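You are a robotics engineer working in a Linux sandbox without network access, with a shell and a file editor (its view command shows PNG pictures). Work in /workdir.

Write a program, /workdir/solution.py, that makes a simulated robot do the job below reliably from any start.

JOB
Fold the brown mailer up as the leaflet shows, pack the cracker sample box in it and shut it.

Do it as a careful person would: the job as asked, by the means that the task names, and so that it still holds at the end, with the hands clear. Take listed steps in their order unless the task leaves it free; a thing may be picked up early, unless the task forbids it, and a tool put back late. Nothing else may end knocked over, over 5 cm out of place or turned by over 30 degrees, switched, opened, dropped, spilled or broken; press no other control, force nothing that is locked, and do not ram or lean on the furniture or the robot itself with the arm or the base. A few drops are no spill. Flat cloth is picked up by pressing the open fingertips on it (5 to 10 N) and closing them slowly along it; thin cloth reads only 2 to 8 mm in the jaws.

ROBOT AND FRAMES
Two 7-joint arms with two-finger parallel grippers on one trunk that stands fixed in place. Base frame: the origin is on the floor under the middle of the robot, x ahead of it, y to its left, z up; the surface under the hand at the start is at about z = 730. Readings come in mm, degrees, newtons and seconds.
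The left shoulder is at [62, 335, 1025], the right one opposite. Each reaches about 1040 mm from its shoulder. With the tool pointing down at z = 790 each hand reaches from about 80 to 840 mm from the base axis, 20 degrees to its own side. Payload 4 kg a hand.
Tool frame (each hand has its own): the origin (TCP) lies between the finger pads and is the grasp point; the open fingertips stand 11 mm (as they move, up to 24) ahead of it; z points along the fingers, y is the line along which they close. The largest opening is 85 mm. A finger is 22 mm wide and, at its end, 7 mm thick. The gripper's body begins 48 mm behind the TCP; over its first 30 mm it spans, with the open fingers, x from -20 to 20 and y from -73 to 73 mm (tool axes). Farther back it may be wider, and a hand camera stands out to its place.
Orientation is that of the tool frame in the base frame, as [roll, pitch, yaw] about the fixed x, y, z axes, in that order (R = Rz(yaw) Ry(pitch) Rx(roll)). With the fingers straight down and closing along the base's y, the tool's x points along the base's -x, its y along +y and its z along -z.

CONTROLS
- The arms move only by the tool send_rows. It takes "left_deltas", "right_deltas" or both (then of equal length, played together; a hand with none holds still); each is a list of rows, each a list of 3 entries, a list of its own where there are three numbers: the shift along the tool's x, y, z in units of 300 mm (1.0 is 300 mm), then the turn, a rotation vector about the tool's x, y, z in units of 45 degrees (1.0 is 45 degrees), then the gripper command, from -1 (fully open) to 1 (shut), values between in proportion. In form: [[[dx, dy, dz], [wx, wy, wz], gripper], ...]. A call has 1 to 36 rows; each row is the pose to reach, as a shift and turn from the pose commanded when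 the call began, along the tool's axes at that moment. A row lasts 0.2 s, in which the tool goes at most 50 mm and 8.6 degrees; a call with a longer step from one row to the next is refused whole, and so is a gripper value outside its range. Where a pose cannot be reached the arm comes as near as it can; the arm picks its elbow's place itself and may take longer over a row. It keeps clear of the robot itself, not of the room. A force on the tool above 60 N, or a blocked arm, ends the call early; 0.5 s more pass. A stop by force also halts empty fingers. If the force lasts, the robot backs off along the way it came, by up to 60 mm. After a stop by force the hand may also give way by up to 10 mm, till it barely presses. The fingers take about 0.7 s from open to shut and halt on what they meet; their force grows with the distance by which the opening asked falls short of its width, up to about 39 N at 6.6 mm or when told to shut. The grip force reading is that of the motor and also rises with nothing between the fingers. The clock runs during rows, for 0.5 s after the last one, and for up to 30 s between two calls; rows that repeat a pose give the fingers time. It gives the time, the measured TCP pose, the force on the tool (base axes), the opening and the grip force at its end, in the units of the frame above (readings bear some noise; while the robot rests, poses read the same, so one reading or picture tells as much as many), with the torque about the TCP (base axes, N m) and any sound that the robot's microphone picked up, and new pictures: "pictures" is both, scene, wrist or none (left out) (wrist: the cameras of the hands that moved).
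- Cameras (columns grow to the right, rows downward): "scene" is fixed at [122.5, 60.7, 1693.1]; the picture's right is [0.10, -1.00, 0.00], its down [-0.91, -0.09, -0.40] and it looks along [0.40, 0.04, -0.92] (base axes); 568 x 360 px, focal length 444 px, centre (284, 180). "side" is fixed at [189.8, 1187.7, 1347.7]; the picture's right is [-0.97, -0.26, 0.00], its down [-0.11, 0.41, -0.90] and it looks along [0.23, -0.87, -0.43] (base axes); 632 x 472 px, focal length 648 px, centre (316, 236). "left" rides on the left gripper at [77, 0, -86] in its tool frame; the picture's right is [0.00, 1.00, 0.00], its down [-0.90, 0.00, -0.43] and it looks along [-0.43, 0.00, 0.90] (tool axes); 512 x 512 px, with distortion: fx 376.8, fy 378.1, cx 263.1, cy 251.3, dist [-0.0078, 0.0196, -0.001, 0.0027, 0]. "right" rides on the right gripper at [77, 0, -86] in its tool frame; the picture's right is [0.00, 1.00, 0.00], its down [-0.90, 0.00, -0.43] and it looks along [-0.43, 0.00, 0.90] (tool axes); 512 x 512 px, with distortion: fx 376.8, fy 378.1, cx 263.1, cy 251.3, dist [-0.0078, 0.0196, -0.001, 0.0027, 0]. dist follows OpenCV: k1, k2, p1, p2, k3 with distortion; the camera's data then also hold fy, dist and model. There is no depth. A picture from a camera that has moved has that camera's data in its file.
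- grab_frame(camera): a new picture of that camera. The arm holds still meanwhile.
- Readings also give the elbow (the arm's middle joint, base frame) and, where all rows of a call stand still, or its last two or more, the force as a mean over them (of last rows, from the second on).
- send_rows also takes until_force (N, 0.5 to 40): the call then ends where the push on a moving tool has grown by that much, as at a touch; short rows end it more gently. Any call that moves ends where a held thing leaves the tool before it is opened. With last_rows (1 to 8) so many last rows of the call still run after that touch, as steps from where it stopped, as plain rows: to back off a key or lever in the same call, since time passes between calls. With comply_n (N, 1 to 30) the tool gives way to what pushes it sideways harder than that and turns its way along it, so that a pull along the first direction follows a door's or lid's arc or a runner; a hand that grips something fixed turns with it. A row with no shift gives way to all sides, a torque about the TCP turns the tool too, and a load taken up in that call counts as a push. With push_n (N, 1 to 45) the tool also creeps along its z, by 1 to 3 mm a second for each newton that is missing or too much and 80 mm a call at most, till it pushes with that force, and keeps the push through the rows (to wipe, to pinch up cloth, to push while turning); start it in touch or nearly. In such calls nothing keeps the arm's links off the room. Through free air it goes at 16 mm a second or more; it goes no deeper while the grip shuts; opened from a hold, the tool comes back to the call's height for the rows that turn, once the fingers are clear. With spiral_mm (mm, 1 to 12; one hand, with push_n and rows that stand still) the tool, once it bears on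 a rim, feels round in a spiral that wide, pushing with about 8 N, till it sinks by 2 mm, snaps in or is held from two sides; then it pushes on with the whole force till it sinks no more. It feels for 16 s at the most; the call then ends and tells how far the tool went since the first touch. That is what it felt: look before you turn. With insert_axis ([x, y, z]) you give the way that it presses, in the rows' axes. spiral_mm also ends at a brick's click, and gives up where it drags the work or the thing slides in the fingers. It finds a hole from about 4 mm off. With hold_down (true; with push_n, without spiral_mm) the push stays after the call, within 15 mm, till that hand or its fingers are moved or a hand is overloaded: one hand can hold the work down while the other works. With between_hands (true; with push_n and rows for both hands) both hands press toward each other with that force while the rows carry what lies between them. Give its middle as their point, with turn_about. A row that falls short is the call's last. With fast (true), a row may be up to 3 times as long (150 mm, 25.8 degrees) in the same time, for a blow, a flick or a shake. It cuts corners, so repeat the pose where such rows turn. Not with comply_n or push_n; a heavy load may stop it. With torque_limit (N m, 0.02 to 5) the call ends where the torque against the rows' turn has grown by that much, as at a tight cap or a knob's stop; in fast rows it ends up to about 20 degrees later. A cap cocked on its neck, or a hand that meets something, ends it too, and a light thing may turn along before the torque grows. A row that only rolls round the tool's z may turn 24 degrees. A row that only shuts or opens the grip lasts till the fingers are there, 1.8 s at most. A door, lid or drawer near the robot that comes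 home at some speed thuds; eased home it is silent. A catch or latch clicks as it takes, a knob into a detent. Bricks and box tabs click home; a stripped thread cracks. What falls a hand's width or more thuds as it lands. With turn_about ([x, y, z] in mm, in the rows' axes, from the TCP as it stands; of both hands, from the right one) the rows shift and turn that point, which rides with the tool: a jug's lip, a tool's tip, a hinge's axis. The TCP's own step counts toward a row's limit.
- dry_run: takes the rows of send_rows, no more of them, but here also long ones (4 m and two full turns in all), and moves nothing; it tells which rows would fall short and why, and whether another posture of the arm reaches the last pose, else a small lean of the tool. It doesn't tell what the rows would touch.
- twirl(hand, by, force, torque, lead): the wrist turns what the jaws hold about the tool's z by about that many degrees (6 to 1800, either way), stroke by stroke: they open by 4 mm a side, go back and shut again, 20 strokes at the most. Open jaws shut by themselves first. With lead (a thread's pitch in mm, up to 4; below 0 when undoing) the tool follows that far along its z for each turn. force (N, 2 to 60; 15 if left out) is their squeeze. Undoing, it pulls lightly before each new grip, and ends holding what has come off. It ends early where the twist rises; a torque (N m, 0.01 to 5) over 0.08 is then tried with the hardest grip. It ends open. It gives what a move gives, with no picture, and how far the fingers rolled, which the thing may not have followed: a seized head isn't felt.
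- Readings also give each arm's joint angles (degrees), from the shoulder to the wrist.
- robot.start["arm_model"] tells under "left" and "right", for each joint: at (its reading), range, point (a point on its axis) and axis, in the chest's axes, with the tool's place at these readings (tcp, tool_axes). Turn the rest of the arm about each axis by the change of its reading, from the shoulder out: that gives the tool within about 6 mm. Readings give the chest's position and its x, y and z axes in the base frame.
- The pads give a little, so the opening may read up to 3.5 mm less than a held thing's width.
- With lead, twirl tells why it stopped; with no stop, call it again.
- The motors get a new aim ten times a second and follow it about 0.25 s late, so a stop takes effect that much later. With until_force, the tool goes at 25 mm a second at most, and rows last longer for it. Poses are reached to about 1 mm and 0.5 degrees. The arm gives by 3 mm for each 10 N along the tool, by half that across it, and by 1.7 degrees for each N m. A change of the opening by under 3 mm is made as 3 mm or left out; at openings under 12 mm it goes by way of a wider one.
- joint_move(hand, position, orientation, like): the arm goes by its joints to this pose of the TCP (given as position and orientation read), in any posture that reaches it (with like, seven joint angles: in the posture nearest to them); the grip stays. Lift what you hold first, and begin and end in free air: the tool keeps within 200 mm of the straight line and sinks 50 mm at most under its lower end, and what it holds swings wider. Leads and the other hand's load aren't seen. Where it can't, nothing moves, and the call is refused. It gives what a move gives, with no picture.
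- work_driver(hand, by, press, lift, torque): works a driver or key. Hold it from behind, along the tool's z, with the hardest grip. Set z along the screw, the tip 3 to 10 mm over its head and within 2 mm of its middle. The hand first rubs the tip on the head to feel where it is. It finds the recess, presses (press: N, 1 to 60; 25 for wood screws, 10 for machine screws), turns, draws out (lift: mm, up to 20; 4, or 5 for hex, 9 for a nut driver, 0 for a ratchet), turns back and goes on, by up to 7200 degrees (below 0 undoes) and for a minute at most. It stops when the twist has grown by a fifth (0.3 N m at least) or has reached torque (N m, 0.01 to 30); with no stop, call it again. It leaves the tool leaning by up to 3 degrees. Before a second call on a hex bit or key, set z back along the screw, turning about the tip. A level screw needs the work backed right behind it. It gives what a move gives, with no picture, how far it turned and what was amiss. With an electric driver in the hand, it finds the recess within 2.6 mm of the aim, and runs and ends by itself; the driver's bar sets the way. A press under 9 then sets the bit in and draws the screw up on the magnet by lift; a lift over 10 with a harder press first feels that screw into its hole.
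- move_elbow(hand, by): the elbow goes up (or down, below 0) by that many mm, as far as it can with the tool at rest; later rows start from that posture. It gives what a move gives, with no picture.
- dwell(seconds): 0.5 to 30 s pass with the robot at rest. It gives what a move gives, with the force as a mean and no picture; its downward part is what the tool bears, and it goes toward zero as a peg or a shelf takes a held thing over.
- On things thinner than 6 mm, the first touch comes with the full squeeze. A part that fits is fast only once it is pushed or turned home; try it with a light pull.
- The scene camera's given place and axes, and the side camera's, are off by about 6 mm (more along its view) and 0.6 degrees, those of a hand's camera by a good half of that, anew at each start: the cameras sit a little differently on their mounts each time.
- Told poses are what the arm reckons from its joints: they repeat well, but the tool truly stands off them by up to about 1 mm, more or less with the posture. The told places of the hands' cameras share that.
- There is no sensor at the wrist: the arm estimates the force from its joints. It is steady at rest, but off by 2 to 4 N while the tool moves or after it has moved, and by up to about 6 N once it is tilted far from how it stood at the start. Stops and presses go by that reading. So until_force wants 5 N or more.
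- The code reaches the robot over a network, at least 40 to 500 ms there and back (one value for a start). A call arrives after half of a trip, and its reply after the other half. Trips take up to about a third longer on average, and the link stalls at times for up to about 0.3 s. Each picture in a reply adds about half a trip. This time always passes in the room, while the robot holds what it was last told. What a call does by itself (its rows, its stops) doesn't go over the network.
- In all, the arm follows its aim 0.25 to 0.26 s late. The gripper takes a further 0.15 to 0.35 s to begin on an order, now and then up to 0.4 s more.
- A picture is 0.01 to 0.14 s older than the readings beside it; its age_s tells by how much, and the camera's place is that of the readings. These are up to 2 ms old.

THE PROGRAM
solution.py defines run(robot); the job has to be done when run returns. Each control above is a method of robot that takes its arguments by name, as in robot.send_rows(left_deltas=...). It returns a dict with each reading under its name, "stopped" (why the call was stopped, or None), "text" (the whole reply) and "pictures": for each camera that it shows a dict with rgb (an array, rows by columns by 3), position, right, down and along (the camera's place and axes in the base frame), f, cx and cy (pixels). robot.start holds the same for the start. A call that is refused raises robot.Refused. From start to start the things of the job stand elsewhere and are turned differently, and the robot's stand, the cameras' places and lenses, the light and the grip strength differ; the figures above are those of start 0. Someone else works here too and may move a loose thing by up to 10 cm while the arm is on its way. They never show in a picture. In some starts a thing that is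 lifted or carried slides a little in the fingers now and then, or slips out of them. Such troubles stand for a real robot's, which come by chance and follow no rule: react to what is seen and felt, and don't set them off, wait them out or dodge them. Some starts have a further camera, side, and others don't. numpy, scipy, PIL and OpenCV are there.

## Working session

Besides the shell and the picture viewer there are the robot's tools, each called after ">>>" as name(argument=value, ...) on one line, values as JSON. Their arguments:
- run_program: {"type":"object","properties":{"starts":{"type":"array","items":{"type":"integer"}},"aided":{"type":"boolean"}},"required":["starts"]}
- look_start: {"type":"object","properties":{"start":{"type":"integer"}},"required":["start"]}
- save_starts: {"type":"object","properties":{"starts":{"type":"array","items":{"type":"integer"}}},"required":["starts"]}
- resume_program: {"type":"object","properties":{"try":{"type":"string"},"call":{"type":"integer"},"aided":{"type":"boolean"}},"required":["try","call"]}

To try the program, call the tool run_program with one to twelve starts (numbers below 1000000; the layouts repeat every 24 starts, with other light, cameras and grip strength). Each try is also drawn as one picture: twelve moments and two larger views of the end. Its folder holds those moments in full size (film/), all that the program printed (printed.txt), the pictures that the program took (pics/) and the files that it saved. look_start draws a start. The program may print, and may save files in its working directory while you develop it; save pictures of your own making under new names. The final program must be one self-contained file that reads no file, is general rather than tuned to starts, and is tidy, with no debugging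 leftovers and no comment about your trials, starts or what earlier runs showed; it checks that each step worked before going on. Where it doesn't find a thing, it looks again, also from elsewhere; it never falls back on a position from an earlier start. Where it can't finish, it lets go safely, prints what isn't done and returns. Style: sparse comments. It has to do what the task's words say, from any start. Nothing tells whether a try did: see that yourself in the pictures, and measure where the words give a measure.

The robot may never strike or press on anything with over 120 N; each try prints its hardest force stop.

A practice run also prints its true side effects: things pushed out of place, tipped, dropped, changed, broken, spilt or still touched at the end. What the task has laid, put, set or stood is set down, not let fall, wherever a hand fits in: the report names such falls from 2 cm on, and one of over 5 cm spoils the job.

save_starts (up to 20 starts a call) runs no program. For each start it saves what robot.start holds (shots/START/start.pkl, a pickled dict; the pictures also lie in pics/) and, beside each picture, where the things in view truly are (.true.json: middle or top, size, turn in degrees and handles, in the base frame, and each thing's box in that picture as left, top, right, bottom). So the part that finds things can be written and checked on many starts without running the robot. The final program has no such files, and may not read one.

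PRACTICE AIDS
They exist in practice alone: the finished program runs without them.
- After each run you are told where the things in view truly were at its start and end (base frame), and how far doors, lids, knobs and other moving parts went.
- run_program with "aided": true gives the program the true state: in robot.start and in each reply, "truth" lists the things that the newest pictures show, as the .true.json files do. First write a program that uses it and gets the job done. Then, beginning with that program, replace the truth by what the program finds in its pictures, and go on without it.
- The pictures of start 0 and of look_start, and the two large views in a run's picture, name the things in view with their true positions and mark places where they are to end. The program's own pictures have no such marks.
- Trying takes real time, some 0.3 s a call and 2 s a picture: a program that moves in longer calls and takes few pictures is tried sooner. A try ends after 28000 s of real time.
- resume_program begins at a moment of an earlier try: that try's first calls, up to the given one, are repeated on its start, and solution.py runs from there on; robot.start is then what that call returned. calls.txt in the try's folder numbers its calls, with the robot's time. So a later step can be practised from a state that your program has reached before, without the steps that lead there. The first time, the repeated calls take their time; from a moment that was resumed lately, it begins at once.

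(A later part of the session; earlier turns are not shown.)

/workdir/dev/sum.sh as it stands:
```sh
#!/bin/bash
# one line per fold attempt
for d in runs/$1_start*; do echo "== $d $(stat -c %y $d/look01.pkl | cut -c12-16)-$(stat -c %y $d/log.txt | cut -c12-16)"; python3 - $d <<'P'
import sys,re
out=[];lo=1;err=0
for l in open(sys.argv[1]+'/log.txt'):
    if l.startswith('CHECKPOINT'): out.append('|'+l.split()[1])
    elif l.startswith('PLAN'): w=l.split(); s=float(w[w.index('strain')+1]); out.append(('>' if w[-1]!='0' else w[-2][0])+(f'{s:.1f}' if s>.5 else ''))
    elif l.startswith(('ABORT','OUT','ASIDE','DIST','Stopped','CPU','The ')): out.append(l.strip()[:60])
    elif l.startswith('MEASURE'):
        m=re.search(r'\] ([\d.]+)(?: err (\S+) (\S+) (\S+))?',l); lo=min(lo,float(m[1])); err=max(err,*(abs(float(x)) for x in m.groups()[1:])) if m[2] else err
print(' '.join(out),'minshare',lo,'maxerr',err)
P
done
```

>>> run_program(starts=[0,1,4,5,10,12,14,23], aided=true)

```text
start 0: the program ran to its end; ended at 930 s after 415 calls; force stops 0; side effects: none; picture: runs/053_start0/film.png
truly, at the start (base frame, mm): brown mailer middle [466.0, 148.0, 731.0], turned 38.0 degrees; cracker sample box middle [438.0, -148.0, 744.0], turned 147.0 degrees; brown mailer inside top [464.0, 151.0, 733.0], turned 38.0 degrees; brown mailer right back ear middle [509.0, 292.0, 731.0], turned to 0.0 degrees (shut 90.0, open 0.0); brown mailer left front ear middle [424.0, 5.0, 731.0], turned to -0.0 degrees (shut 90.0, open 0.0); brown mailer right wall top middle [588.0, 244.0, 731.0], turned to 0.0 degrees (shut 90.0, open 0.0); brown mailer right inner wall middle [611.0, 262.0, 731.0], turned to 0.0 degrees (shut 90.0, open 0.0); brown mailer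 right lid wing middle [441.0, 353.0, 731.0], turned to 0.0 degrees (shut 90.0, open 0.0); brown mailer right outer wall middle [565.0, 225.0, 731.0], turned to 0.0 degrees (shut 90.0, open 0.0); brown mailer front wall middle [520.0, 79.0, 731.0], turned to 0.0 degrees (shut 90.0, open 0.0); mailer leaflet middle [805.0, -49.0, 863.0], turned -116.0 degrees; brown mailer back wall middle [412.0, 218.0, 731.0], turned to -0.0 degrees (shut 90.0, open 0.0); brown mailer lid middle [358.0, 285.0, 731.0], turned to -0.0 degrees (shut 90.0, open 0.0); brown mailer right front ear middle [616.0, 155.0, 731.0], turned to -0.0 degrees (shut 90.0, open 0.0); brown mailer left outer wall middle [368.0, 71.0, 731.0], turned to 0.0 degrees (shut 90.0, open 0.0); brown mailer left wall top middle [344.0, 53.0, 731.0], turned to 0.0 degrees (shut 90.0, open 0.0)
truly, at the end (base frame, mm): brown mailer middle [491.0, 63.0, 731.0], turned 130.0 degrees; cracker sample box middle [492.0, 66.0, 747.0], turned -49.0 degrees; brown mailer inside top [488.0, 61.0, 733.0], turned 130.0 degrees; brown mailer right wall top middle [430.0, 136.0, 785.0], turned to 79.2 degrees (shut 90.0, open 0.0); brown mailer right front ear middle [457.0, 159.0, 757.0], turned to 89.5 degrees (shut 90.0, open 0.0); brown mailer right lid wing middle [437.0, 129.0, 763.0], turned to 95.6 degrees (shut 90.0, open 0.0); brown mailer right inner wall middle [433.0, 134.0, 760.0], turned to 99.9 degrees (shut 90.0, open 0.0); brown mailer right outer wall middle [428.0, 139.0, 758.0], turned to 89.6 degrees (shut 90.0, open 0.0); brown mailer left wall top middle [552.0, -10.0, 785.0], turned to 78.5 degrees (shut 90.0, open 0.0); brown mailer lid middle [491.0, 63.0, 782.0], turned to 90.8 degrees (shut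 90.0, open 0.0); brown mailer right back ear middle [404.0, 115.0, 756.0], turned to 89.6 degrees (shut 90.0, open 0.0); brown mailer left back ear middle [526.0, -32.0, 756.0], turned to 89.6 degrees (shut 90.0, open 0.0); brown mailer front wall middle [539.0, 103.0, 758.0], turned to 89.0 degrees (shut 90.0, open 0.0); brown mailer tuck flap middle [536.0, 101.0, 757.0], turned to 88.8 degrees (shut 90.0, open 0.0); brown mailer left lid wing middle [546.0, -2.0, 763.0], turned to 94.8 degrees (shut 90.0, open 0.0); brown mailer left inner wall middle [549.0, -7.0, 760.0], turned to 100.6 degrees (shut 90.0, open 0.0)
truly, parts that move: brown mailer right back ear turns from 90 (shut) to 0 (open) degrees: 0 at the start, -65.3 to 145.9 on the way, 89.6 at the end; brown mailer left front ear turns from 90 (shut) to 0 (open) degrees: -0 at the start, -55.7 to 148.9 on the way, 89.5 at the end; brown mailer right wall top turns from 90 (shut) to 0 (open) degrees: 0 at the start, 0 to 81 on the way, 79.2 at the end; brown mailer right inner wall turns from 90 (shut) to 0 (open) degrees: 0 at the start, 0 to 133.9 on the way, 99.9 at the end; brown mailer right lid wing turns from 90 (shut) to 0 (open) degrees: 0 at the start, 0 to 165.3 on the way, 95.6 at the end; brown mailer right outer wall turns from 90 (shut) to 0 (open) degrees: 0 at the start, 0 to 90.6 on the way, 89.6 at the end; brown mailer front wall turns from 90 (shut) to 0 (open) degrees: 0 at the start, 0 to 153.9 on the way, 89 at the end; brown mailer back wall turns from 90 (shut) to 0 (open) degrees: -0 at the start, -0 to 156.9 on the way, 91.4 at the end

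start 1: the program ran to its end; ended at 949 s after 469 calls; force stops 0; side effects: none; picture: runs/053_start1/film.png
truly, at the start (base frame, mm): brown mailer middle [609.0, 257.0, 731.0], turned -125.0 degrees; cracker sample box middle [427.0, -13.0, 744.0], turned -50.0 degrees; brown mailer inside top [613.0, 255.0, 733.0], turned -125.0 degrees; brown mailer front wall middle [537.0, 307.0, 731.0], turned to 0.0 degrees (shut 90.0, open 0.0); brown mailer left front ear middle [608.0, 407.0, 731.0], turned to -0.0 degrees (shut 90.0, open 0.0); brown mailer right front ear middle [468.0, 206.0, 731.0], turned to -0.0 degrees (shut 90.0, open 0.0); brown mailer right inner wall middle [504.0, 106.0, 731.0], turned to 0.0 degrees (shut 90.0, open 0.0); brown mailer left outer wall middle [681.0, 360.0, 731.0], turned to 0.0 degrees (shut 90.0, open 0.0); brown mailer left wall top middle [698.0, 384.0, 731.0], turned to 0.0 degrees (shut 90.0, open 0.0); brown mailer right wall top middle [521.0, 130.0, 731.0], turned to 0.0 degrees (shut 90.0, open 0.0); brown mailer right outer wall middle [538.0, 155.0, 731.0], turned to 0.0 degrees (shut 90.0, open 0.0); brown mailer left inner wall middle [714.0, 409.0, 731.0], turned to 0.0 degrees (shut 90.0, open 0.0); brown mailer back wall middle [682.0, 207.0, 731.0], turned to -0.0 degrees (shut 90.0, open 0.0); brown mailer left back ear middle [750.0, 308.0, 731.0], turned to 0.0 degrees (shut 90.0, open 0.0); brown mailer right back ear middle [611.0, 107.0, 731.0], turned to 0.0 degrees (shut 90.0, open 0.0); brown mailer lid middle [753.0, 158.0, 731.0], turned to -0.0 degrees (shut 90.0, open 0.0)
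truly, at the end (base frame, mm): brown mailer middle [489.0, 65.0, 731.0], turned 129.0 degrees; cracker sample box middle [489.0, 64.0, 747.0], turned 130.0 degrees; brown mailer inside top [486.0, 62.0, 733.0], turned 129.0 degrees; brown mailer right wall top middle [429.0, 139.0, 785.0], turned to 85.4 degrees (shut 90.0, open 0.0); brown mailer right front ear middle [456.0, 160.0, 757.0], turned to 89.5 degrees (shut 90.0, open 0.0); brown mailer right lid wing middle [436.0, 131.0, 763.0], turned to 94.8 degrees (shut 90.0, open 0.0); brown mailer right outer wall middle [427.0, 141.0, 758.0], turned to 89.5 degrees (shut 90.0, open 0.0); brown mailer right inner wall middle [431.0, 136.0, 759.0], turned to 93.8 degrees (shut 90.0, open 0.0); brown mailer left wall top middle [549.0, -9.0, 785.0], turned to 78.8 degrees (shut 90.0, open 0.0); brown mailer lid middle [489.0, 65.0, 782.0], turned to 90.9 degrees (shut 90.0, open 0.0); brown mailer right back ear middle [403.0, 117.0, 756.0], turned to 89.5 degrees (shut 90.0, open 0.0); brown mailer left back ear middle [523.0, -30.0, 756.0], turned to 89.6 degrees (shut 90.0, open 0.0); brown mailer front wall middle [537.0, 104.0, 758.0], turned to 89.2 degrees (shut 90.0, open 0.0); brown mailer left lid wing middle [544.0, -1.0, 763.0], turned to 94.3 degrees (shut 90.0, open 0.0); brown mailer tuck flap middle [535.0, 102.0, 757.0], turned to 88.6 degrees (shut 90.0, open 0.0); brown mailer left inner wall middle [547.0, -6.0, 760.0], turned to 100.3 degrees (shut 90.0, open 0.0)
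truly, parts that move: brown mailer front wall turns from 90 (shut) to 0 (open) degrees: 0 at the start, 0 to 151.4 on the way, 89.2 at the end; brown mailer left front ear turns from 90 (shut) to 0 (open) degrees: -0 at the start, -46.7 to 148.6 on the way, 89.5 at the end; brown mailer right front ear turns from 90 (shut) to 0 (open) degrees: -0 at the start, -46.7 to 148.7 on the way, 89.5 at the end; brown mailer right inner wall turns from 90 (shut) to 0 (open) degrees: 0 at the start, 0 to 127 on the way, 93.8 at the end; brown mailer left outer wall turns from 90 (shut) to 0 (open) degrees: 0 at the start, 0 to 90.6 on the way, 89.6 at the end; brown mailer left wall top turns from 90 (shut) to 0 (open) degrees: 0 at the start, 0 to 80.7 on the way, 78.8 at the end; brown mailer right wall top turns from 90 (shut) to 0 (open) degrees: 0 at the start, 0 to 87.2 on the way, 85.4 at the end; brown mailer right outer wall turns from 90 (shut) to 0 (open) degrees: 0 at the start, 0 to 90.5 on the way, 89.5 at the end

start 4: the program ran to its end; ended at 756 s after 422 calls; force stops 0; side effects: none; picture: runs/053_start4/film.png
truly, at the start (base frame, mm): brown mailer middle [621.0, 185.0, 731.0], turned 103.0 degrees; cracker sample box middle [360.0, -91.0, 744.0], turned -33.0 degrees; brown mailer inside top [618.0, 184.0, 733.0], turned 103.0 degrees; brown mailer right back ear middle [509.0, 284.0, 731.0], turned to 0.0 degrees (shut 90.0, open 0.0); brown mailer right wall top middle [587.0, 336.0, 731.0], turned to 0.0 degrees (shut 90.0, open 0.0); brown mailer right inner wall middle [580.0, 364.0, 731.0], turned to 0.0 degrees (shut 90.0, open 0.0); brown mailer right outer wall middle [593.0, 307.0, 731.0], turned to 0.0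 degrees (shut 90.0, open 0.0); brown mailer right lid wing middle [426.0, 249.0, 731.0], turned to 0.0 degrees (shut 90.0, open 0.0); brown mailer back wall middle [536.0, 165.0, 731.0], turned to -0.0 degrees (shut 90.0, open 0.0); brown mailer right front ear middle [678.0, 323.0, 731.0], turned to -0.0 degrees (shut 90.0, open 0.0); brown mailer left back ear middle [564.0, 47.0, 731.0], turned to 0.0 degrees (shut 90.0, open 0.0); brown mailer left lid wing middle [474.0, 42.0, 731.0], turned to 0.0 degrees (shut 90.0, open 0.0); brown mailer lid middle [451.0, 146.0, 731.0], turned to -0.0 degrees (shut 90.0, open 0.0); brown mailer left inner wall middle [663.0, 6.0, 731.0], turned to 0.0 degrees (shut 90.0, open 0.0); brown mailer left wall top middle [656.0, 34.0, 731.0], turned to 0.0 degrees (shut 90.0, open 0.0); brown mailer left outer wall middle [650.0, 63.0, 731.0], turned to 0.0 degrees (shut 90.0, open 0.0)
truly, at the end (base frame, mm): brown mailer middle [518.0, 152.0, 731.0], turned 140.0 degrees; cracker sample box middle [520.0, 153.0, 747.0], turned 141.0 degrees; brown mailer inside top [515.0, 149.0, 733.0], turned 140.0 degrees; brown mailer right wall top middle [445.0, 213.0, 785.0], turned to 81.2 degrees (shut 90.0, open 0.0); brown mailer right front ear middle [467.0, 239.0, 757.0], turned to 89.5 degrees (shut 90.0, open 0.0); brown mailer right lid wing middle [452.0, 207.0, 763.0], turned to 93.6 degrees (shut 90.0, open 0.0); brown mailer right inner wall middle [447.0, 210.0, 759.0], turned to 98.0 degrees (shut 90.0, open 0.0); brown mailer right outer wall middle [442.0, 215.0, 758.0], turned to 89.5 degrees (shut 90.0, open 0.0); brown mailer lid middle [517.0, 151.0, 782.0], turned to 90.9 degrees (shut 90.0, open 0.0); brown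 mailer right back ear middle [423.0, 187.0, 756.0], turned to 89.6 degrees (shut 90.0, open 0.0); brown mailer front wall middle [557.0, 199.0, 758.0], turned to 89.1 degrees (shut 90.0, open 0.0); brown mailer tuck flap middle [555.0, 197.0, 757.0], turned to 88.7 degrees (shut 90.0, open 0.0); brown mailer left wall top middle [591.0, 91.0, 785.0], turned to 78.6 degrees (shut 90.0, open 0.0); brown mailer left back ear middle [569.0, 65.0, 756.0], turned to 89.6 degrees (shut 90.0, open 0.0); brown mailer back wall middle [479.0, 105.0, 758.0], turned to 91.3 degrees (shut 90.0, open 0.0); brown mailer left lid wing middle [584.0, 97.0, 763.0], turned to 92.5 degrees (shut 90.0, open 0.0)
truly, parts that move: brown mailer right back ear turns from 90 (shut) to 0 (open) degrees: 0 at the start, -64.2 to 142.6 on the way, 89.6 at the end; brown mailer right wall top turns from 90 (shut) to 0 (open) degrees: 0 at the start, -2.5 to 82.8 on the way, 81.2 at the end; brown mailer right inner wall turns from 90 (shut) to 0 (open) degrees: 0 at the start, 0 to 125.5 on the way, 98 at the end; brown mailer right outer wall turns from 90 (shut) to 0 (open) degrees: 0 at the start, 0 to 90.7 on the way, 89.5 at the end; brown mailer right lid wing turns from 90 (shut) to 0 (open) degrees: 0 at the start, 0 to 162 on the way, 93.6 at the end; brown mailer back wall turns from 90 (shut) to 0 (open) degrees: -0 at the start, -0 to 156.7 on the way, 91.3 at the end; brown mailer right front ear turns from 90 (shut) to 0 (open) degrees: -0 at the start, -70.5 to 151.6 on the way, 89.5 at the end; brown mailer left back ear turns from 90 (shut) to 0 (open) degrees: 0 at the start, -64.2 to 145.4 on the way, 89.6 at the end

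start 5: the program ran to its end; ended at 759 s after 439 calls; force stops 0; side effects: none; picture: runs/053_start5/film.png
truly, at the start (base frame, mm): brown mailer middle [601.0, -102.0, 731.0], turned -83.0 degrees; cracker sample box middle [317.0, -142.0, 744.0], turned -154.0 degrees; brown mailer inside top [605.0, -101.0, 733.0], turned -83.0 degrees; mailer leaflet middle [692.0, -435.0, 863.0], turned -154.0 degrees; brown mailer right inner wall middle [622.0, -285.0, 731.0], turned to 0.0 degrees (shut 90.0, open 0.0); brown mailer right wall top middle [618.0, -256.0, 731.0], turned to 0.0 degrees (shut 90.0, open 0.0); brown mailer right front ear middle [528.0, -233.0, 731.0], turned to -0.0 degrees (shut 90.0, open 0.0); brown mailer right outer wall middle [615.0, -226.0, 731.0], turned to 0.0 degrees (shut 90.0, open 0.0); brown mailer left front ear middle [501.0, 10.0, 731.0], turned to -0.0 degrees (shut 90.0, open 0.0); brown mailer right back ear middle [701.0, -213.0, 731.0], turned to 0.0 degrees (shut 90.0, open 0.0); brown mailer left inner wall middle [580.0, 81.0, 731.0], turned to 0.0 degrees (shut 90.0, open 0.0); brown mailer left wall top middle [583.0, 52.0, 731.0], turned to 0.0 degrees (shut 90.0, open 0.0); brown mailer front wall middle [514.0, -112.0, 731.0], turned to 0.0 degrees (shut 90.0, open 0.0); brown mailer left outer wall middle [587.0, 22.0, 731.0], turned to 0.0 degrees (shut 90.0, open 0.0); brown mailer right lid wing middle [788.0, -187.0, 731.0], turned to 0.0 degrees (shut 90.0, open 0.0); brown mailer back wall middle [688.0, -92.0, 731.0], turned to -0.0 degrees (shut 90.0, open 0.0)
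truly, at the end (base frame, mm): brown mailer middle [489.0, -60.0, 731.0], turned 51.0 degrees; cracker sample box middle [491.0, -60.0, 747.0], turned 48.0 degrees; brown mailer inside top [486.0, -58.0, 733.0], turned 51.0 degrees; brown mailer left wall top middle [429.0, -134.0, 785.0], turned to 79.7 degrees (shut 90.0, open 0.0); brown mailer left front ear middle [456.0, -156.0, 757.0], turned to 89.5 degrees (shut 90.0, open 0.0); brown mailer left lid wing middle [435.0, -127.0, 763.0], turned to 91.5 degrees (shut 90.0, open 0.0); brown mailer left inner wall middle [431.0, -131.0, 760.0], turned to 99.4 degrees (shut 90.0, open 0.0); brown mailer left outer wall middle [427.0, -136.0, 758.0], turned to 89.6 degrees (shut 90.0, open 0.0); brown mailer right wall top middle [550.0, 13.0, 785.0], turned to 79.9 degrees (shut 90.0, open 0.0); brown mailer lid middle [489.0, -60.0, 782.0], turned to 90.8 degrees (shut 90.0, open 0.0); brown mailer left back ear middle [403.0, -112.0, 756.0], turned to 89.6 degrees (shut 90.0, open 0.0); brown mailer right back ear middle [523.0, 35.0, 756.0], turned to 89.6 degrees (shut 90.0, open 0.0); brown mailer front wall middle [537.0, -99.0, 758.0], turned to 89.1 degrees (shut 90.0, open 0.0); brown mailer tuck flap middle [535.0, -98.0, 757.0], turned to 88.7 degrees (shut 90.0, open 0.0); brown mailer right lid wing middle [545.0, 6.0, 763.0], turned to 91.2 degrees (shut 90.0, open 0.0); brown mailer right inner wall middle [547.0, 11.0, 760.0], turned to 99.2 degrees (shut 90.0, open 0.0)
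truly, parts that move: brown mailer right inner wall turns from 90 (shut) to 0 (open) degrees: 0 at the start, 0 to 125.8 on the way, 99.2 at the end; brown mailer right wall top turns from 90 (shut) to 0 (open) degrees: 0 at the start, 0 to 81.5 on the way, 79.9 at the end; brown mailer right front ear turns from 90 (shut) to 0 (open) degrees: -0 at the start, -35.7 to 150.7 on the way, 89.5 at the end; brown mailer right outer wall turns from 90 (shut) to 0 (open) degrees: 0 at the start, 0 to 90.5 on the way, 89.6 at the end; brown mailer left front ear turns from 90 (shut) to 0 (open) degrees: -0 at the start, -35.7 to 151 on the way, 89.5 at the end; brown mailer right back ear turns from 90 (shut) to 0 (open) degrees: 0 at the start, -33 to 140.8 on the way, 89.6 at the end; brown mailer left inner wall turns from 90 (shut) to 0 (open) degrees: 0 at the start, 0 to 140.8 on the way, 99.4 at the end; brown mailer left wall top turns from 90 (shut) to 0 (open) degrees: 0 at the start, 0 to 81.3 on the way, 79.7 at the end

start 10: the program ran to its end; ended at 900 s after 453 calls; force stops 0; side effects: none; picture: runs/053_start10/film.png
truly, at the start (base frame, mm): brown mailer middle [485.0, 226.0, 731.0], turned -124.0 degrees; cracker sample box middle [457.0, -42.0, 744.0], turned 147.0 degrees; brown mailer inside top [488.0, 224.0, 733.0], turned -124.0 degrees; brown mailer left front ear middle [481.0, 375.0, 731.0], turned to -0.0 degrees (shut 90.0, open 0.0); brown mailer left inner wall middle [588.0, 379.0, 731.0], turned to 0.0 degrees (shut 90.0, open 0.0); brown mailer left wall top middle [571.0, 354.0, 731.0], turned to 0.0 degrees (shut 90.0, open 0.0); brown mailer left outer wall middle [555.0, 330.0, 731.0], turned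 to 0.0 degrees (shut 90.0, open 0.0); brown mailer left back ear middle [625.0, 279.0, 731.0], turned to 0.0 degrees (shut 90.0, open 0.0); brown mailer front wall middle [412.0, 275.0, 731.0], turned to 0.0 degrees (shut 90.0, open 0.0); brown mailer right back ear middle [489.0, 76.0, 731.0], turned to 0.0 degrees (shut 90.0, open 0.0); brown mailer right inner wall middle [382.0, 73.0, 731.0], turned to 0.0 degrees (shut 90.0, open 0.0); brown mailer right lid wing middle [572.0, 39.0, 731.0], turned to 0.0 degrees (shut 90.0, open 0.0); brown mailer right wall top middle [399.0, 97.0, 731.0], turned to 0.0 degrees (shut 90.0, open 0.0); brown mailer back wall middle [558.0, 177.0, 731.0], turned to -0.0 degrees (shut 90.0, open 0.0); brown mailer right outer wall middle [415.0, 122.0, 731.0], turned to 0.0 degrees (shut 90.0, open 0.0); brown mailer left lid wing middle [691.0, 216.0, 731.0], turned to 0.0 degrees (shut 90.0, open 0.0)
truly, at the end (base frame, mm): brown mailer middle [490.0, 64.0, 731.0], turned 130.0 degrees; cracker sample box middle [491.0, 67.0, 747.0], turned -49.0 degrees; brown mailer inside top [487.0, 61.0, 733.0], turned 130.0 degrees; brown mailer right wall top middle [430.0, 137.0, 785.0], turned to 84.5 degrees (shut 90.0, open 0.0); brown mailer right front ear middle [457.0, 159.0, 757.0], turned to 89.5 degrees (shut 90.0, open 0.0); brown mailer right lid wing middle [436.0, 130.0, 763.0], turned to 94.1 degrees (shut 90.0, open 0.0); brown mailer right outer wall middle [428.0, 140.0, 758.0], turned to 89.5 degrees (shut 90.0, open 0.0); brown mailer right inner wall middle [432.0, 134.0, 759.0], turned to 94.6 degrees (shut 90.0, open 0.0); brown mailer left wall top middle [551.0, -10.0, 785.0], turned to 78.4 degrees (shut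 90.0, open 0.0); brown mailer lid middle [490.0, 63.0, 782.0], turned to 90.8 degrees (shut 90.0, open 0.0); brown mailer right back ear middle [404.0, 115.0, 756.0], turned to 89.6 degrees (shut 90.0, open 0.0); brown mailer left back ear middle [525.0, -31.0, 756.0], turned to 89.6 degrees (shut 90.0, open 0.0); brown mailer front wall middle [538.0, 103.0, 758.0], turned to 89.1 degrees (shut 90.0, open 0.0); brown mailer tuck flap middle [536.0, 101.0, 757.0], turned to 88.7 degrees (shut 90.0, open 0.0); brown mailer left lid wing middle [546.0, -2.0, 763.0], turned to 93.1 degrees (shut 90.0, open 0.0); brown mailer left inner wall middle [549.0, -7.0, 760.0], turned to 100.6 degrees (shut 90.0, open 0.0)
truly, parts that move: brown mailer left front ear turns from 90 (shut) to 0 (open) degrees: -0 at the start, -48.6 to 148.7 on the way, 89.5 at the end; brown mailer left inner wall turns from 90 (shut) to 0 (open) degrees: 0 at the start, 0 to 140.6 on the way, 100.6 at the end; brown mailer left wall top turns from 90 (shut) to 0 (open) degrees: 0 at the start, 0 to 80.2 on the way, 78.4 at the end; brown mailer left outer wall turns from 90 (shut) to 0 (open) degrees: 0 at the start, 0 to 90.6 on the way, 89.6 at the end; brown mailer left back ear turns from 90 (shut) to 0 (open) degrees: 0 at the start, -53.9 to 144.6 on the way, 89.6 at the end; brown mailer front wall turns from 90 (shut) to 0 (open) degrees: 0 at the start, 0 to 151.9 on the way, 89.1 at the end; brown mailer right back ear turns from 90 (shut) to 0 (open) degrees: 0 at the start, -53.9 to 143.1 on the way, 89.6 at the end; brown mailer right inner wall turns from 90 (shut) to 0 (open) degrees: 0 at the start, 0 to 127.8 on the way, 94.6 at the end

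start 12: the program ran to its end; ended at 128 s after 82 calls; force stops 0; side effects: none; picture: runs/053_start12/film.png
truly, at the start (base frame, mm): brown mailer middle [626.0, 218.0, 731.0], turned -154.0 degrees; cracker sample box middle [539.0, -47.0, 744.0], turned -171.0 degrees; brown mailer inside top [628.0, 214.0, 733.0], turned -154.0 degrees; brown mailer right front ear middle [478.0, 241.0, 731.0], turned to -0.0 degrees (shut 90.0, open 0.0); brown mailer front wall middle [587.0, 296.0, 731.0], turned to 0.0 degrees (shut 90.0, open 0.0); brown mailer right outer wall middle [514.0, 162.0, 731.0], turned to 0.0 degrees (shut 90.0, open 0.0); brown mailer right wall top middle [487.0, 149.0, 731.0], turned to 0.0 degrees (shut 90.0, open 0.0); brown mailer right inner wall middle [461.0, 136.0, 731.0], turned to 0.0 degrees (shut 90.0, open 0.0); brown mailer right back ear middle [555.0, 86.0, 731.0], turned to 0.0 degrees (shut 90.0, open 0.0); brown mailer left front ear middle [697.0, 350.0, 731.0], turned to -0.0 degrees (shut 90.0, open 0.0); brown mailer back wall middle [665.0, 139.0, 731.0], turned to -0.0 degrees (shut 90.0, open 0.0); brown mailer right lid wing middle [609.0, 13.0, 731.0], turned to 0.0 degrees (shut 90.0, open 0.0); brown mailer left outer wall middle [738.0, 274.0, 731.0], turned to 0.0 degrees (shut 90.0, open 0.0); brown mailer left wall top middle [765.0, 287.0, 731.0], turned to 0.0 degrees (shut 90.0, open 0.0); brown mailer left back ear middle [774.0, 195.0, 731.0], turned to 0.0 degrees (shut 90.0, open 0.0); brown mailer left inner wall middle [791.0, 300.0, 731.0], turned to 0.0 degrees (shut 90.0, open 0.0)
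truly, at the end (base frame, mm): brown mailer middle [637.0, 193.0, 732.0], turned -141.0 degrees; cracker sample box middle [539.0, -47.0, 744.0], turned -171.0 degrees; brown mailer inside top [640.0, 190.0, 733.0], turned -141.0 degrees; brown mailer right back ear middle [597.0, 49.0, 732.0], turned to 0.0 degrees (shut 90.0, open 0.0); brown mailer right lid wing middle [665.0, -11.0, 732.0], turned to 0.0 degrees (shut 90.0, open 0.0); brown mailer front wall middle [582.0, 261.0, 732.0], turned to 0.0 degrees (shut 90.0, open 0.0); brown mailer left front ear middle [677.0, 337.0, 732.0], turned to 0.0 degrees (shut 90.0, open 0.0); brown mailer right inner wall middle [494.0, 77.0, 732.0], turned to 0.0 degrees (shut 90.0, open 0.0); brown mailer right wall top middle [517.0, 95.0, 732.0], turned to 0.2 degrees (shut 90.0, open 0.0); brown mailer right outer wall middle [540.0, 114.0, 732.0], turned to 0.0 degrees (shut 90.0, open 0.0); brown mailer left outer wall middle [734.0, 271.0, 732.0], turned to 0.0 degrees (shut 90.0, open 0.0); brown mailer back wall middle [693.0, 124.0, 732.0], turned to -0.0 degrees (shut 90.0, open 0.0); brown mailer right front ear middle [488.0, 184.0, 732.0], turned to 0.0 degrees (shut 90.0, open 0.0); brown mailer lid middle [747.0, 57.0, 732.0], turned to 0.0 degrees (shut 90.0, open 0.0); brown mailer left wall top middle [757.0, 290.0, 732.0], turned to 0.0 degrees (shut 90.0, open 0.0); brown mailer left inner wall middle [780.0, 309.0, 732.0], turned to 0.0 degrees (shut 90.0, open 0.0)
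truly, parts that move: brown mailer right front ear turns from 90 (shut) to 0 (open) degrees: -0 at the start, -0 to -0 on the way, 0 at the end; brown mailer front wall turns from 90 (shut) to 0 (open) degrees: 0 at the start, 0 to 0 on the way, 0 at the end; brown mailer right outer wall turns from 90 (shut) to 0 (open) degrees: 0 at the start, 0 to 0 on the way, 0 at the end; brown mailer right wall top turns from 90 (shut) to 0 (open) degrees: 0 at the start, 0 to 0.2 on the way, 0.2 at the end; brown mailer right inner wall turns from 90 (shut) to 0 (open) degrees: 0 at the start, 0 to 0 on the way, 0 at the end; brown mailer right back ear turns from 90 (shut) to 0 (open) degrees: 0 at the start, 0 to 0 on the way, 0 at the end; brown mailer left front ear turns from 90 (shut) to 0 (open) degrees: -0 at the start, -0 to -0 on the way, 0 at the end; brown mailer back wall turns from 90 (shut) to 0 (open) degrees: -0 at the start, -0 to -0 on the way, -0 at the end
Stopped: could not fold the front wall up. Not done: fold the front wall up, lift the lid off the table, fold the back wall up, turn the right ears in, turn the left ears in, roll the right wall over and lock it, roll the left wall over and lock it, pack the cracker box, bend the right wing in, bend the left wing in, bend the tuck flap in, shut the lid.

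start 14: the program ran to its end; ended at 817 s after 449 calls; force stops 0; side effects: none; picture: runs/053_start14/film.png
truly, at the start (base frame, mm): brown mailer middle [611.0, 295.0, 731.0], turned -131.0 degrees; cracker sample box middle [519.0, -44.0, 744.0], turned 177.0 degrees; brown mailer inside top [614.0, 293.0, 733.0], turned -131.0 degrees; brown mailer front wall middle [545.0, 353.0, 731.0], turned to 0.0 degrees (shut 90.0, open 0.0); brown mailer right inner wall middle [490.0, 157.0, 731.0], turned to 0.0 degrees (shut 90.0, open 0.0); brown mailer left front ear middle [626.0, 444.0, 731.0], turned to -0.0 degrees (shut 90.0, open 0.0); brown mailer right wall top middle [509.0, 179.0, 731.0], turned to 0.0 degrees (shut 90.0, open 0.0); brown mailer right front ear middle [465.0, 261.0, 731.0], turned to -0.0 degrees (shut 90.0, open 0.0); brown mailer right back ear middle [596.0, 146.0, 731.0], turned to 0.0 degrees (shut 90.0, open 0.0); brown mailer right lid wing middle [673.0, 99.0, 731.0], turned to 0.0 degrees (shut 90.0, open 0.0); brown mailer right outer wall middle [529.0, 201.0, 731.0], turned to 0.0 degrees (shut 90.0, open 0.0); brown mailer left outer wall middle [694.0, 389.0, 731.0], turned to 0.0 degrees (shut 90.0, open 0.0); brown mailer left wall top middle [713.0, 412.0, 731.0], turned to 0.0 degrees (shut 90.0, open 0.0); brown mailer left inner wall middle [733.0, 434.0, 731.0], turned to 0.0 degrees (shut 90.0, open 0.0); brown mailer back wall middle [677.0, 237.0, 731.0], turned to -0.0 degrees (shut 90.0, open 0.0); brown mailer left back ear middle [757.0, 330.0, 731.0], turned to 0.0 degrees (shut 90.0, open 0.0)
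truly, at the end (base frame, mm): brown mailer middle [492.0, 59.0, 731.0], turned 130.0 degrees; cracker sample box middle [494.0, 57.0, 747.0], turned -47.0 degrees; brown mailer inside top [489.0, 57.0, 733.0], turned 130.0 degrees; brown mailer right wall top middle [431.0, 132.0, 785.0], turned to 79.6 degrees (shut 90.0, open 0.0); brown mailer right front ear middle [458.0, 155.0, 757.0], turned to 89.5 degrees (shut 90.0, open 0.0); brown mailer right lid wing middle [438.0, 126.0, 763.0], turned to 94.0 degrees (shut 90.0, open 0.0); brown mailer right inner wall middle [434.0, 130.0, 760.0], turned to 99.5 degrees (shut 90.0, open 0.0); brown mailer right outer wall middle [429.0, 135.0, 758.0], turned to 89.6 degrees (shut 90.0, open 0.0); brown mailer left wall top middle [552.0, -14.0, 785.0], turned to 78.9 degrees (shut 90.0, open 0.0); brown mailer lid middle [492.0, 59.0, 782.0], turned to 90.8 degrees (shut 90.0, open 0.0); brown mailer right back ear middle [405.0, 111.0, 756.0], turned to 89.6 degrees (shut 90.0, open 0.0); brown mailer left back ear middle [526.0, -36.0, 756.0], turned to 89.6 degrees (shut 90.0, open 0.0); brown mailer front wall middle [540.0, 99.0, 758.0], turned to 89.1 degrees (shut 90.0, open 0.0); brown mailer tuck flap middle [537.0, 97.0, 757.0], turned to 88.7 degrees (shut 90.0, open 0.0); brown mailer left lid wing middle [547.0, -6.0, 763.0], turned to 94.0 degrees (shut 90.0, open 0.0); brown mailer left inner wall middle [550.0, -11.0, 760.0], turned to 100.2 degrees (shut 90.0, open 0.0)
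truly, parts that move: brown mailer front wall turns from 90 (shut) to 0 (open) degrees: 0 at the start, 0 to 152.5 on the way, 89.1 at the end; brown mailer right inner wall turns from 90 (shut) to 0 (open) degrees: 0 at the start, 0 to 127.6 on the way, 99.5 at the end; brown mailer left front ear turns from 90 (shut) to 0 (open) degrees: -0 at the start, -51 to 149.4 on the way, 89.5 at the end; brown mailer right wall top turns from 90 (shut) to 0 (open) degrees: 0 at the start, 0 to 81.4 on the way, 79.6 at the end; brown mailer right front ear turns from 90 (shut) to 0 (open) degrees: -0 at the start, -51 to 150.1 on the way, 89.5 at the end; brown mailer right back ear turns from 90 (shut) to 0 (open) degrees: 0 at the start, -50.1 to 144.1 on the way, 89.6 at the end; brown mailer right lid wing turns from 90 (shut) to 0 (open) degrees: 0 at the start, -0.6 to 162.8 on the way, 94 at the end; brown mailer right outer wall turns from 90 (shut) to 0 (open) degrees: 0 at the start, 0 to 90.5 on the way, 89.6 at the end

start 23: the program ran to its end; ended at 850 s after 436 calls; force stops 0; side effects: none; picture: runs/053_start23/film.png
truly, at the start (base frame, mm): brown mailer middle [574.0, 232.0, 731.0], turned -123.0 degrees; cracker sample box middle [613.0, -67.0, 744.0], turned -31.0 degrees; brown mailer inside top [578.0, 230.0, 733.0], turned -123.0 degrees; brown mailer left front ear middle [569.0, 382.0, 731.0], turned to -0.0 degrees (shut 90.0, open 0.0); brown mailer front wall middle [501.0, 280.0, 731.0], turned to 0.0 degrees (shut 90.0, open 0.0); brown mailer left outer wall middle [643.0, 337.0, 731.0], turned to 0.0 degrees (shut 90.0, open 0.0); brown mailer left wall top middle [659.0, 362.0, 731.0], turned to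 0.0 degrees (shut 90.0, open 0.0); brown mailer left inner wall middle [675.0, 386.0, 731.0], turned to 0.0 degrees (shut 90.0, open 0.0); brown mailer right front ear middle [435.0, 178.0, 731.0], turned to -0.0 degrees (shut 90.0, open 0.0); brown mailer right inner wall middle [473.0, 78.0, 731.0], turned to 0.0 degrees (shut 90.0, open 0.0); brown mailer left back ear middle [714.0, 287.0, 731.0], turned to 0.0 degrees (shut 90.0, open 0.0); brown mailer back wall middle [648.0, 184.0, 731.0], turned to -0.0 degrees (shut 90.0, open 0.0); brown mailer right wall top middle [489.0, 103.0, 731.0], turned to 0.0 degrees (shut 90.0, open 0.0); brown mailer right outer wall middle [506.0, 128.0, 731.0], turned to 0.0 degrees (shut 90.0, open 0.0); brown mailer right back ear middle [580.0, 83.0, 731.0], turned to 0.0 degrees (shut 90.0, open 0.0); brown mailer left lid wing middle [780.0, 225.0, 731.0], turned to 0.0 degrees (shut 90.0, open 0.0)
truly, at the end (base frame, mm): brown mailer middle [491.0, 60.0, 731.0], turned 130.0 degrees; cracker sample box middle [493.0, 61.0, 747.0], turned -49.0 degrees; brown mailer inside top [488.0, 57.0, 733.0], turned 130.0 degrees; brown mailer right wall top middle [430.0, 133.0, 785.0], turned to 85.2 degrees (shut 90.0, open 0.0); brown mailer right front ear middle [457.0, 155.0, 757.0], turned to 89.5 degrees (shut 90.0, open 0.0); brown mailer right lid wing middle [438.0, 126.0, 763.0], turned to 95.5 degrees (shut 90.0, open 0.0); brown mailer right outer wall middle [428.0, 135.0, 758.0], turned to 89.5 degrees (shut 90.0, open 0.0); brown mailer right inner wall middle [433.0, 130.0, 759.0], turned to 94.0 degrees (shut 90.0, open 0.0); brown mailer left wall top middle [552.0, -13.0, 785.0], turned to 78.4 degrees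 (shut 90.0, open 0.0); brown mailer lid middle [491.0, 60.0, 782.0], turned to 90.8 degrees (shut 90.0, open 0.0); brown mailer right back ear middle [405.0, 111.0, 756.0], turned to 89.5 degrees (shut 90.0, open 0.0); brown mailer left back ear middle [526.0, -35.0, 756.0], turned to 89.6 degrees (shut 90.0, open 0.0); brown mailer front wall middle [539.0, 99.0, 758.0], turned to 89.1 degrees (shut 90.0, open 0.0); brown mailer tuck flap middle [537.0, 97.0, 757.0], turned to 88.7 degrees (shut 90.0, open 0.0); brown mailer left lid wing middle [547.0, -6.0, 763.0], turned to 93.6 degrees (shut 90.0, open 0.0); brown mailer left inner wall middle [550.0, -10.0, 760.0], turned to 100.6 degrees (shut 90.0, open 0.0)
truly, parts that move: brown mailer left front ear turns from 90 (shut) to 0 (open) degrees: -0 at the start, -48.9 to 153.7 on the way, 89.5 at the end; brown mailer front wall turns from 90 (shut) to 0 (open) degrees: 0 at the start, 0 to 151.9 on the way, 89.1 at the end; brown mailer left outer wall turns from 90 (shut) to 0 (open) degrees: 0 at the start, 0 to 90.6 on the way, 89.6 at the end; brown mailer left wall top turns from 90 (shut) to 0 (open) degrees: 0 at the start, 0 to 80.3 on the way, 78.4 at the end; brown mailer left inner wall turns from 90 (shut) to 0 (open) degrees: 0 at the start, 0 to 140 on the way, 100.6 at the end; brown mailer right front ear turns from 90 (shut) to 0 (open) degrees: -0 at the start, -48.9 to 152.4 on the way, 89.5 at the end; brown mailer right inner wall turns from 90 (shut) to 0 (open) degrees: 0 at the start, 0 to 119.4 on the way, 94 at the end; brown mailer left back ear turns from 90 (shut) to 0 (open) degrees: 0 at the start, -48.3 to 141.9 on the way, 89.6 at the end
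```

```bash
cd /workdir && dev/sum.sh 053; cat runs/053_start12/log.txt | cut -c1-170
```

```text
== runs/053_start0 01:33-01:55
|0 r |1 > l |2 l |3 > l |4 r |5 > r |6 > l |7 l |8 > r |9 > l |10 l |11 > r The cracker box is packed and the mailer is shut. CPU 32.7894055 291 MB minshare 0.76 maxerr 0.7
== runs/053_start1 01:32-01:55
|0 > > >0.6 ASIDE 0.08159503715736191 [330.  70. -39.] r |1 l |2 > l |3 > r |4 l |5 r |6 l |7 l |8 > r |9 > l |10 l |11 > r r The cracker box is packed and the mailer is shut. CPU 35.649103406 270 MB minshare 0.82 maxerr 2.2
== runs/053_start10 01:32-01:54
|0 > > >0.6 ASIDE 0.1299870959369762 [330. -10. 143.] r |1 l |2 > l |3 > r |4 l |5 r |6 l |7 l DISTURBED l |8 > r |9 > l |10 l |11 > r The cracker box is packed and the mailer is shut. CPU 30.309034362 269 MB minshare 0.85 maxerr 1.6
== runs/053_start12 01:33-01:35
|0 > l ABORT at [2] None l ABORT at [2] None l ABORT at [2] None l ABORT at [2] None Stopped: could not fold the front wall up. Not done: fold th CPU 8.505103828 269 MB minshare 0.96 maxerr 0.4
== runs/053_start14 01:33-01:54
|0 > l0.6 |1 > l |2 l |3 > r |4 l |5 > r |6 > l |7 l |8 > r |9 l |10 r |11 > r The cracker box is packed and the mailer is shut. CPU 26.305508622 268 MB minshare 0.87 maxerr 3.4
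== runs/053_start23 01:32-01:53
|0 > l |1 >0.6 ASIDE 0.22536588199354723 [ 650. -150.   52.] > l |2 l |3 > r |4 l |5 > r |6 l |7 > r |8 r |9 l |10 > r |11 > r The cracker box is packed and the mailer is shut. CPU 44.211505746 367 MB minshare 0.86 maxerr 3.2
== runs/053_start4 01:33-01:51
|0 > r |1 > l |2 l |3 > r |4 l |5 > r |6 l |7 r |8 > r |9 > l |10 l |11 > r The cracker box is packed and the mailer is shut. CPU 29.34651775 287 MB minshare 0.81 maxerr 2.0
== runs/053_start5 01:33-01:52
|0 r r |1 > r |2 r |3 > r |4 l |5 > r |6 > l |7 r |8 > r |9 > l |10 l |11 > l The cracker box is packed and the mailer is shut. CPU 28.217577816 268 MB minshare 0.8 maxerr 2.6
survey [ 625.2  215.1 -153.6] 0.7573062261753494
UNWIND right [100  16  79 111 -25  31 -76]
    to [-83 -29 -89 108 -51  43 -54]
survey [ 627.6  215.5 -153.4] 0.6602564102564102
UNWIND right [-113  -39 -102   79  -52   76  -79]
    to [ 57  25  46  82 -28  61 -95]
survey [ 627.1  216.5 -153.3] 0.6475826972010178
SURVEY 33s [ 626.   217.5 -153.6] 0.95 err -0.2 -0.5 0.0 F=0
  crackers [ 539.   -45.5 -168. ] 0.30 err [0.  1.5 3. ] 0
CHECKPOINT 0 33.1 [array([-22,  17,  -6,  88, -15,  62, -66]), array([ 57,  25,  46,  82, -28,  61, -95])]
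PLAN fold the front wall up try 0 strain 0.40 [ 640.  180. -140.] left 1
CHECK 42s [ 626.1  218.3 -153.7] 0.80 err 0.2 0.2 0.1 
  43s l 125 0 64 d0 g85.1/0 F 1 0 0 |  | 0 0 0  cr 539 -47 744 -171 0
  44s l 125 0 5 d0 g85.1/0 F 1 0 0 |  | 0 0 0 
  46s l 126 0 3 d7 g85.7/0 F 3 0 10 |  | 0 -1 0 
  48s l 125 65 2 d7 g86.5/2 F 1 -6 11 |  | 4 27 12 
  49s l 125 69 3 d1 g85.1/0 F 1 -1 0 |  | 4 29 13 
  50s l 126 69 65 d1 g85.1/0 F 1 0 -1 |  | 4 29 13 
MEASURE 55s [ 635.2  189.3 -141.1] 0.96 err -0.4 -0.1 -0.1 F=0
  crackers [ 539.   -45.5 -168. ] 0.37 err [0.  1.5 3. ] 0
PLAN fold the front wall up try 0 strain 0.21 [ 635.2  189.3 -141.1] left 0
CHECK 61s [ 635.6  189.  -141.1] 0.86 err -0.2 -0.5 -0.0 
  62s r -7 40 82 d1 g29.7/0 F 0 1 1 |  | 0 0 -0 
  63s r -8 40 20 d1 g29.7/0 F 0 1 2 |  | 0 0 -0 
   >> stopped in row 7 (right hand): the arm was blocked (hand on something outside); the commanded pose is now the measured one
    wanted give 34.999999999999986 7
  65s r -8 40 11 d0 g29.7/0 F 1 1 3 |  | -1 0 0 
ABORT at [2] None
MEASURE 74s [ 635.5  190.1 -141.1] 0.97 err -0.3 -0.2 -0.0 F=0
  crackers [ 539.   -45.5 -168. ] 0.38 err [0.  1.5 3. ] 0
PLAN fold the front wall up try 1 strain 0.22 [ 635.5  190.1 -141.1] left 0
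CHECK 79s [ 635.9  189.9 -141.1] 0.87 err -0.1 -0.6 0.0 
  80s r -8 40 81 d2 g29.7/0 F 0 1 0 |  | 0 0 -0 
  81s r -8 40 18 d1 g29.7/0 F 1 1 1 |  | 0 0 -0 
   >> stopped in row 7 (right hand): the arm was blocked (hand on something outside); the commanded pose is now the measured one
    wanted give 34.99999999999995 7
  84s r -9 40 11 d0 g29.7/0 F 2 2 3 |  | -1 0 0 
ABORT at [2] None
MEASURE 92s [ 636.1  191.2 -141.1] 0.96 err -0.2 -0.2 0.1 F=0
  crackers [ 539.   -45.5 -169. ] 0.38 err [0.  1.5 2. ] 0
PLAN fold the front wall up try 2 strain 0.22 [ 636.1  191.2 -141.1] left 0
CHECK 98s [ 636.6  191.  -141.2] 0.86 err 0.0 -0.5 0.1 
  98s r -8 40 81 d2 g29.7/0 F 0 1 1 |  | 0 0 0 
  100s r -9 40 19 d1 g29.7/0 F -1 2 1 |  | 0 0 0 
   >> stopped in row 7 (right hand): the arm was blocked (hand on something outside); the commanded pose is now the measured one
    wanted give 34.99999999999998 7
  102s r -9 40 11 d0 g29.7/0 F 0 2 2 |  | -1 0 0 
ABORT at [2] None
MEASURE 110s [ 636.7  191.9 -141.1] 0.97 err -0.0 -0.1 0.1 F=0
  crackers [ 539.   -45.5 -169. ] 0.38 err [0.  1.5 2. ] 0
PLAN fold the front wall up try 3 strain 0.23 [ 636.7  191.9 -141.1] left 0
CHECK 116s [ 637.1  191.7 -141.2] 0.87 err 0.2 -0.6 0.1 
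  117s r -8 40 81 d2 g30.0/0 F 0 2 1 |  | 0 0 0 
  118s r -8 40 18 d1 g30.0/0 F 1 1 1 |  | 0 0 0 
   >> stopped in row 7 (right hand): the arm was blocked (hand on something outside); the commanded pose is now the measured one
    wanted give 35.00000000000002 7
  120s r -9 40 10 d0 g30.0/1 F 1 2 3 |  | -1 -1 0 
ABORT at [2] None
MEASURE 128s [ 636.9  192.4 -141.1] 0.97 err -0.4 -0.4 0.3 F=0
  crackers [ 539.   -45.5 -169. ] 0.38 err [0.  1.5 2. ] 0
Stopped: could not fold the front wall up. Not done: fold the front wall up, lift the lid off the table, fold the back wall up, turn the right ears in, turn the left ears
CPU 8.505103828 269 MB
```

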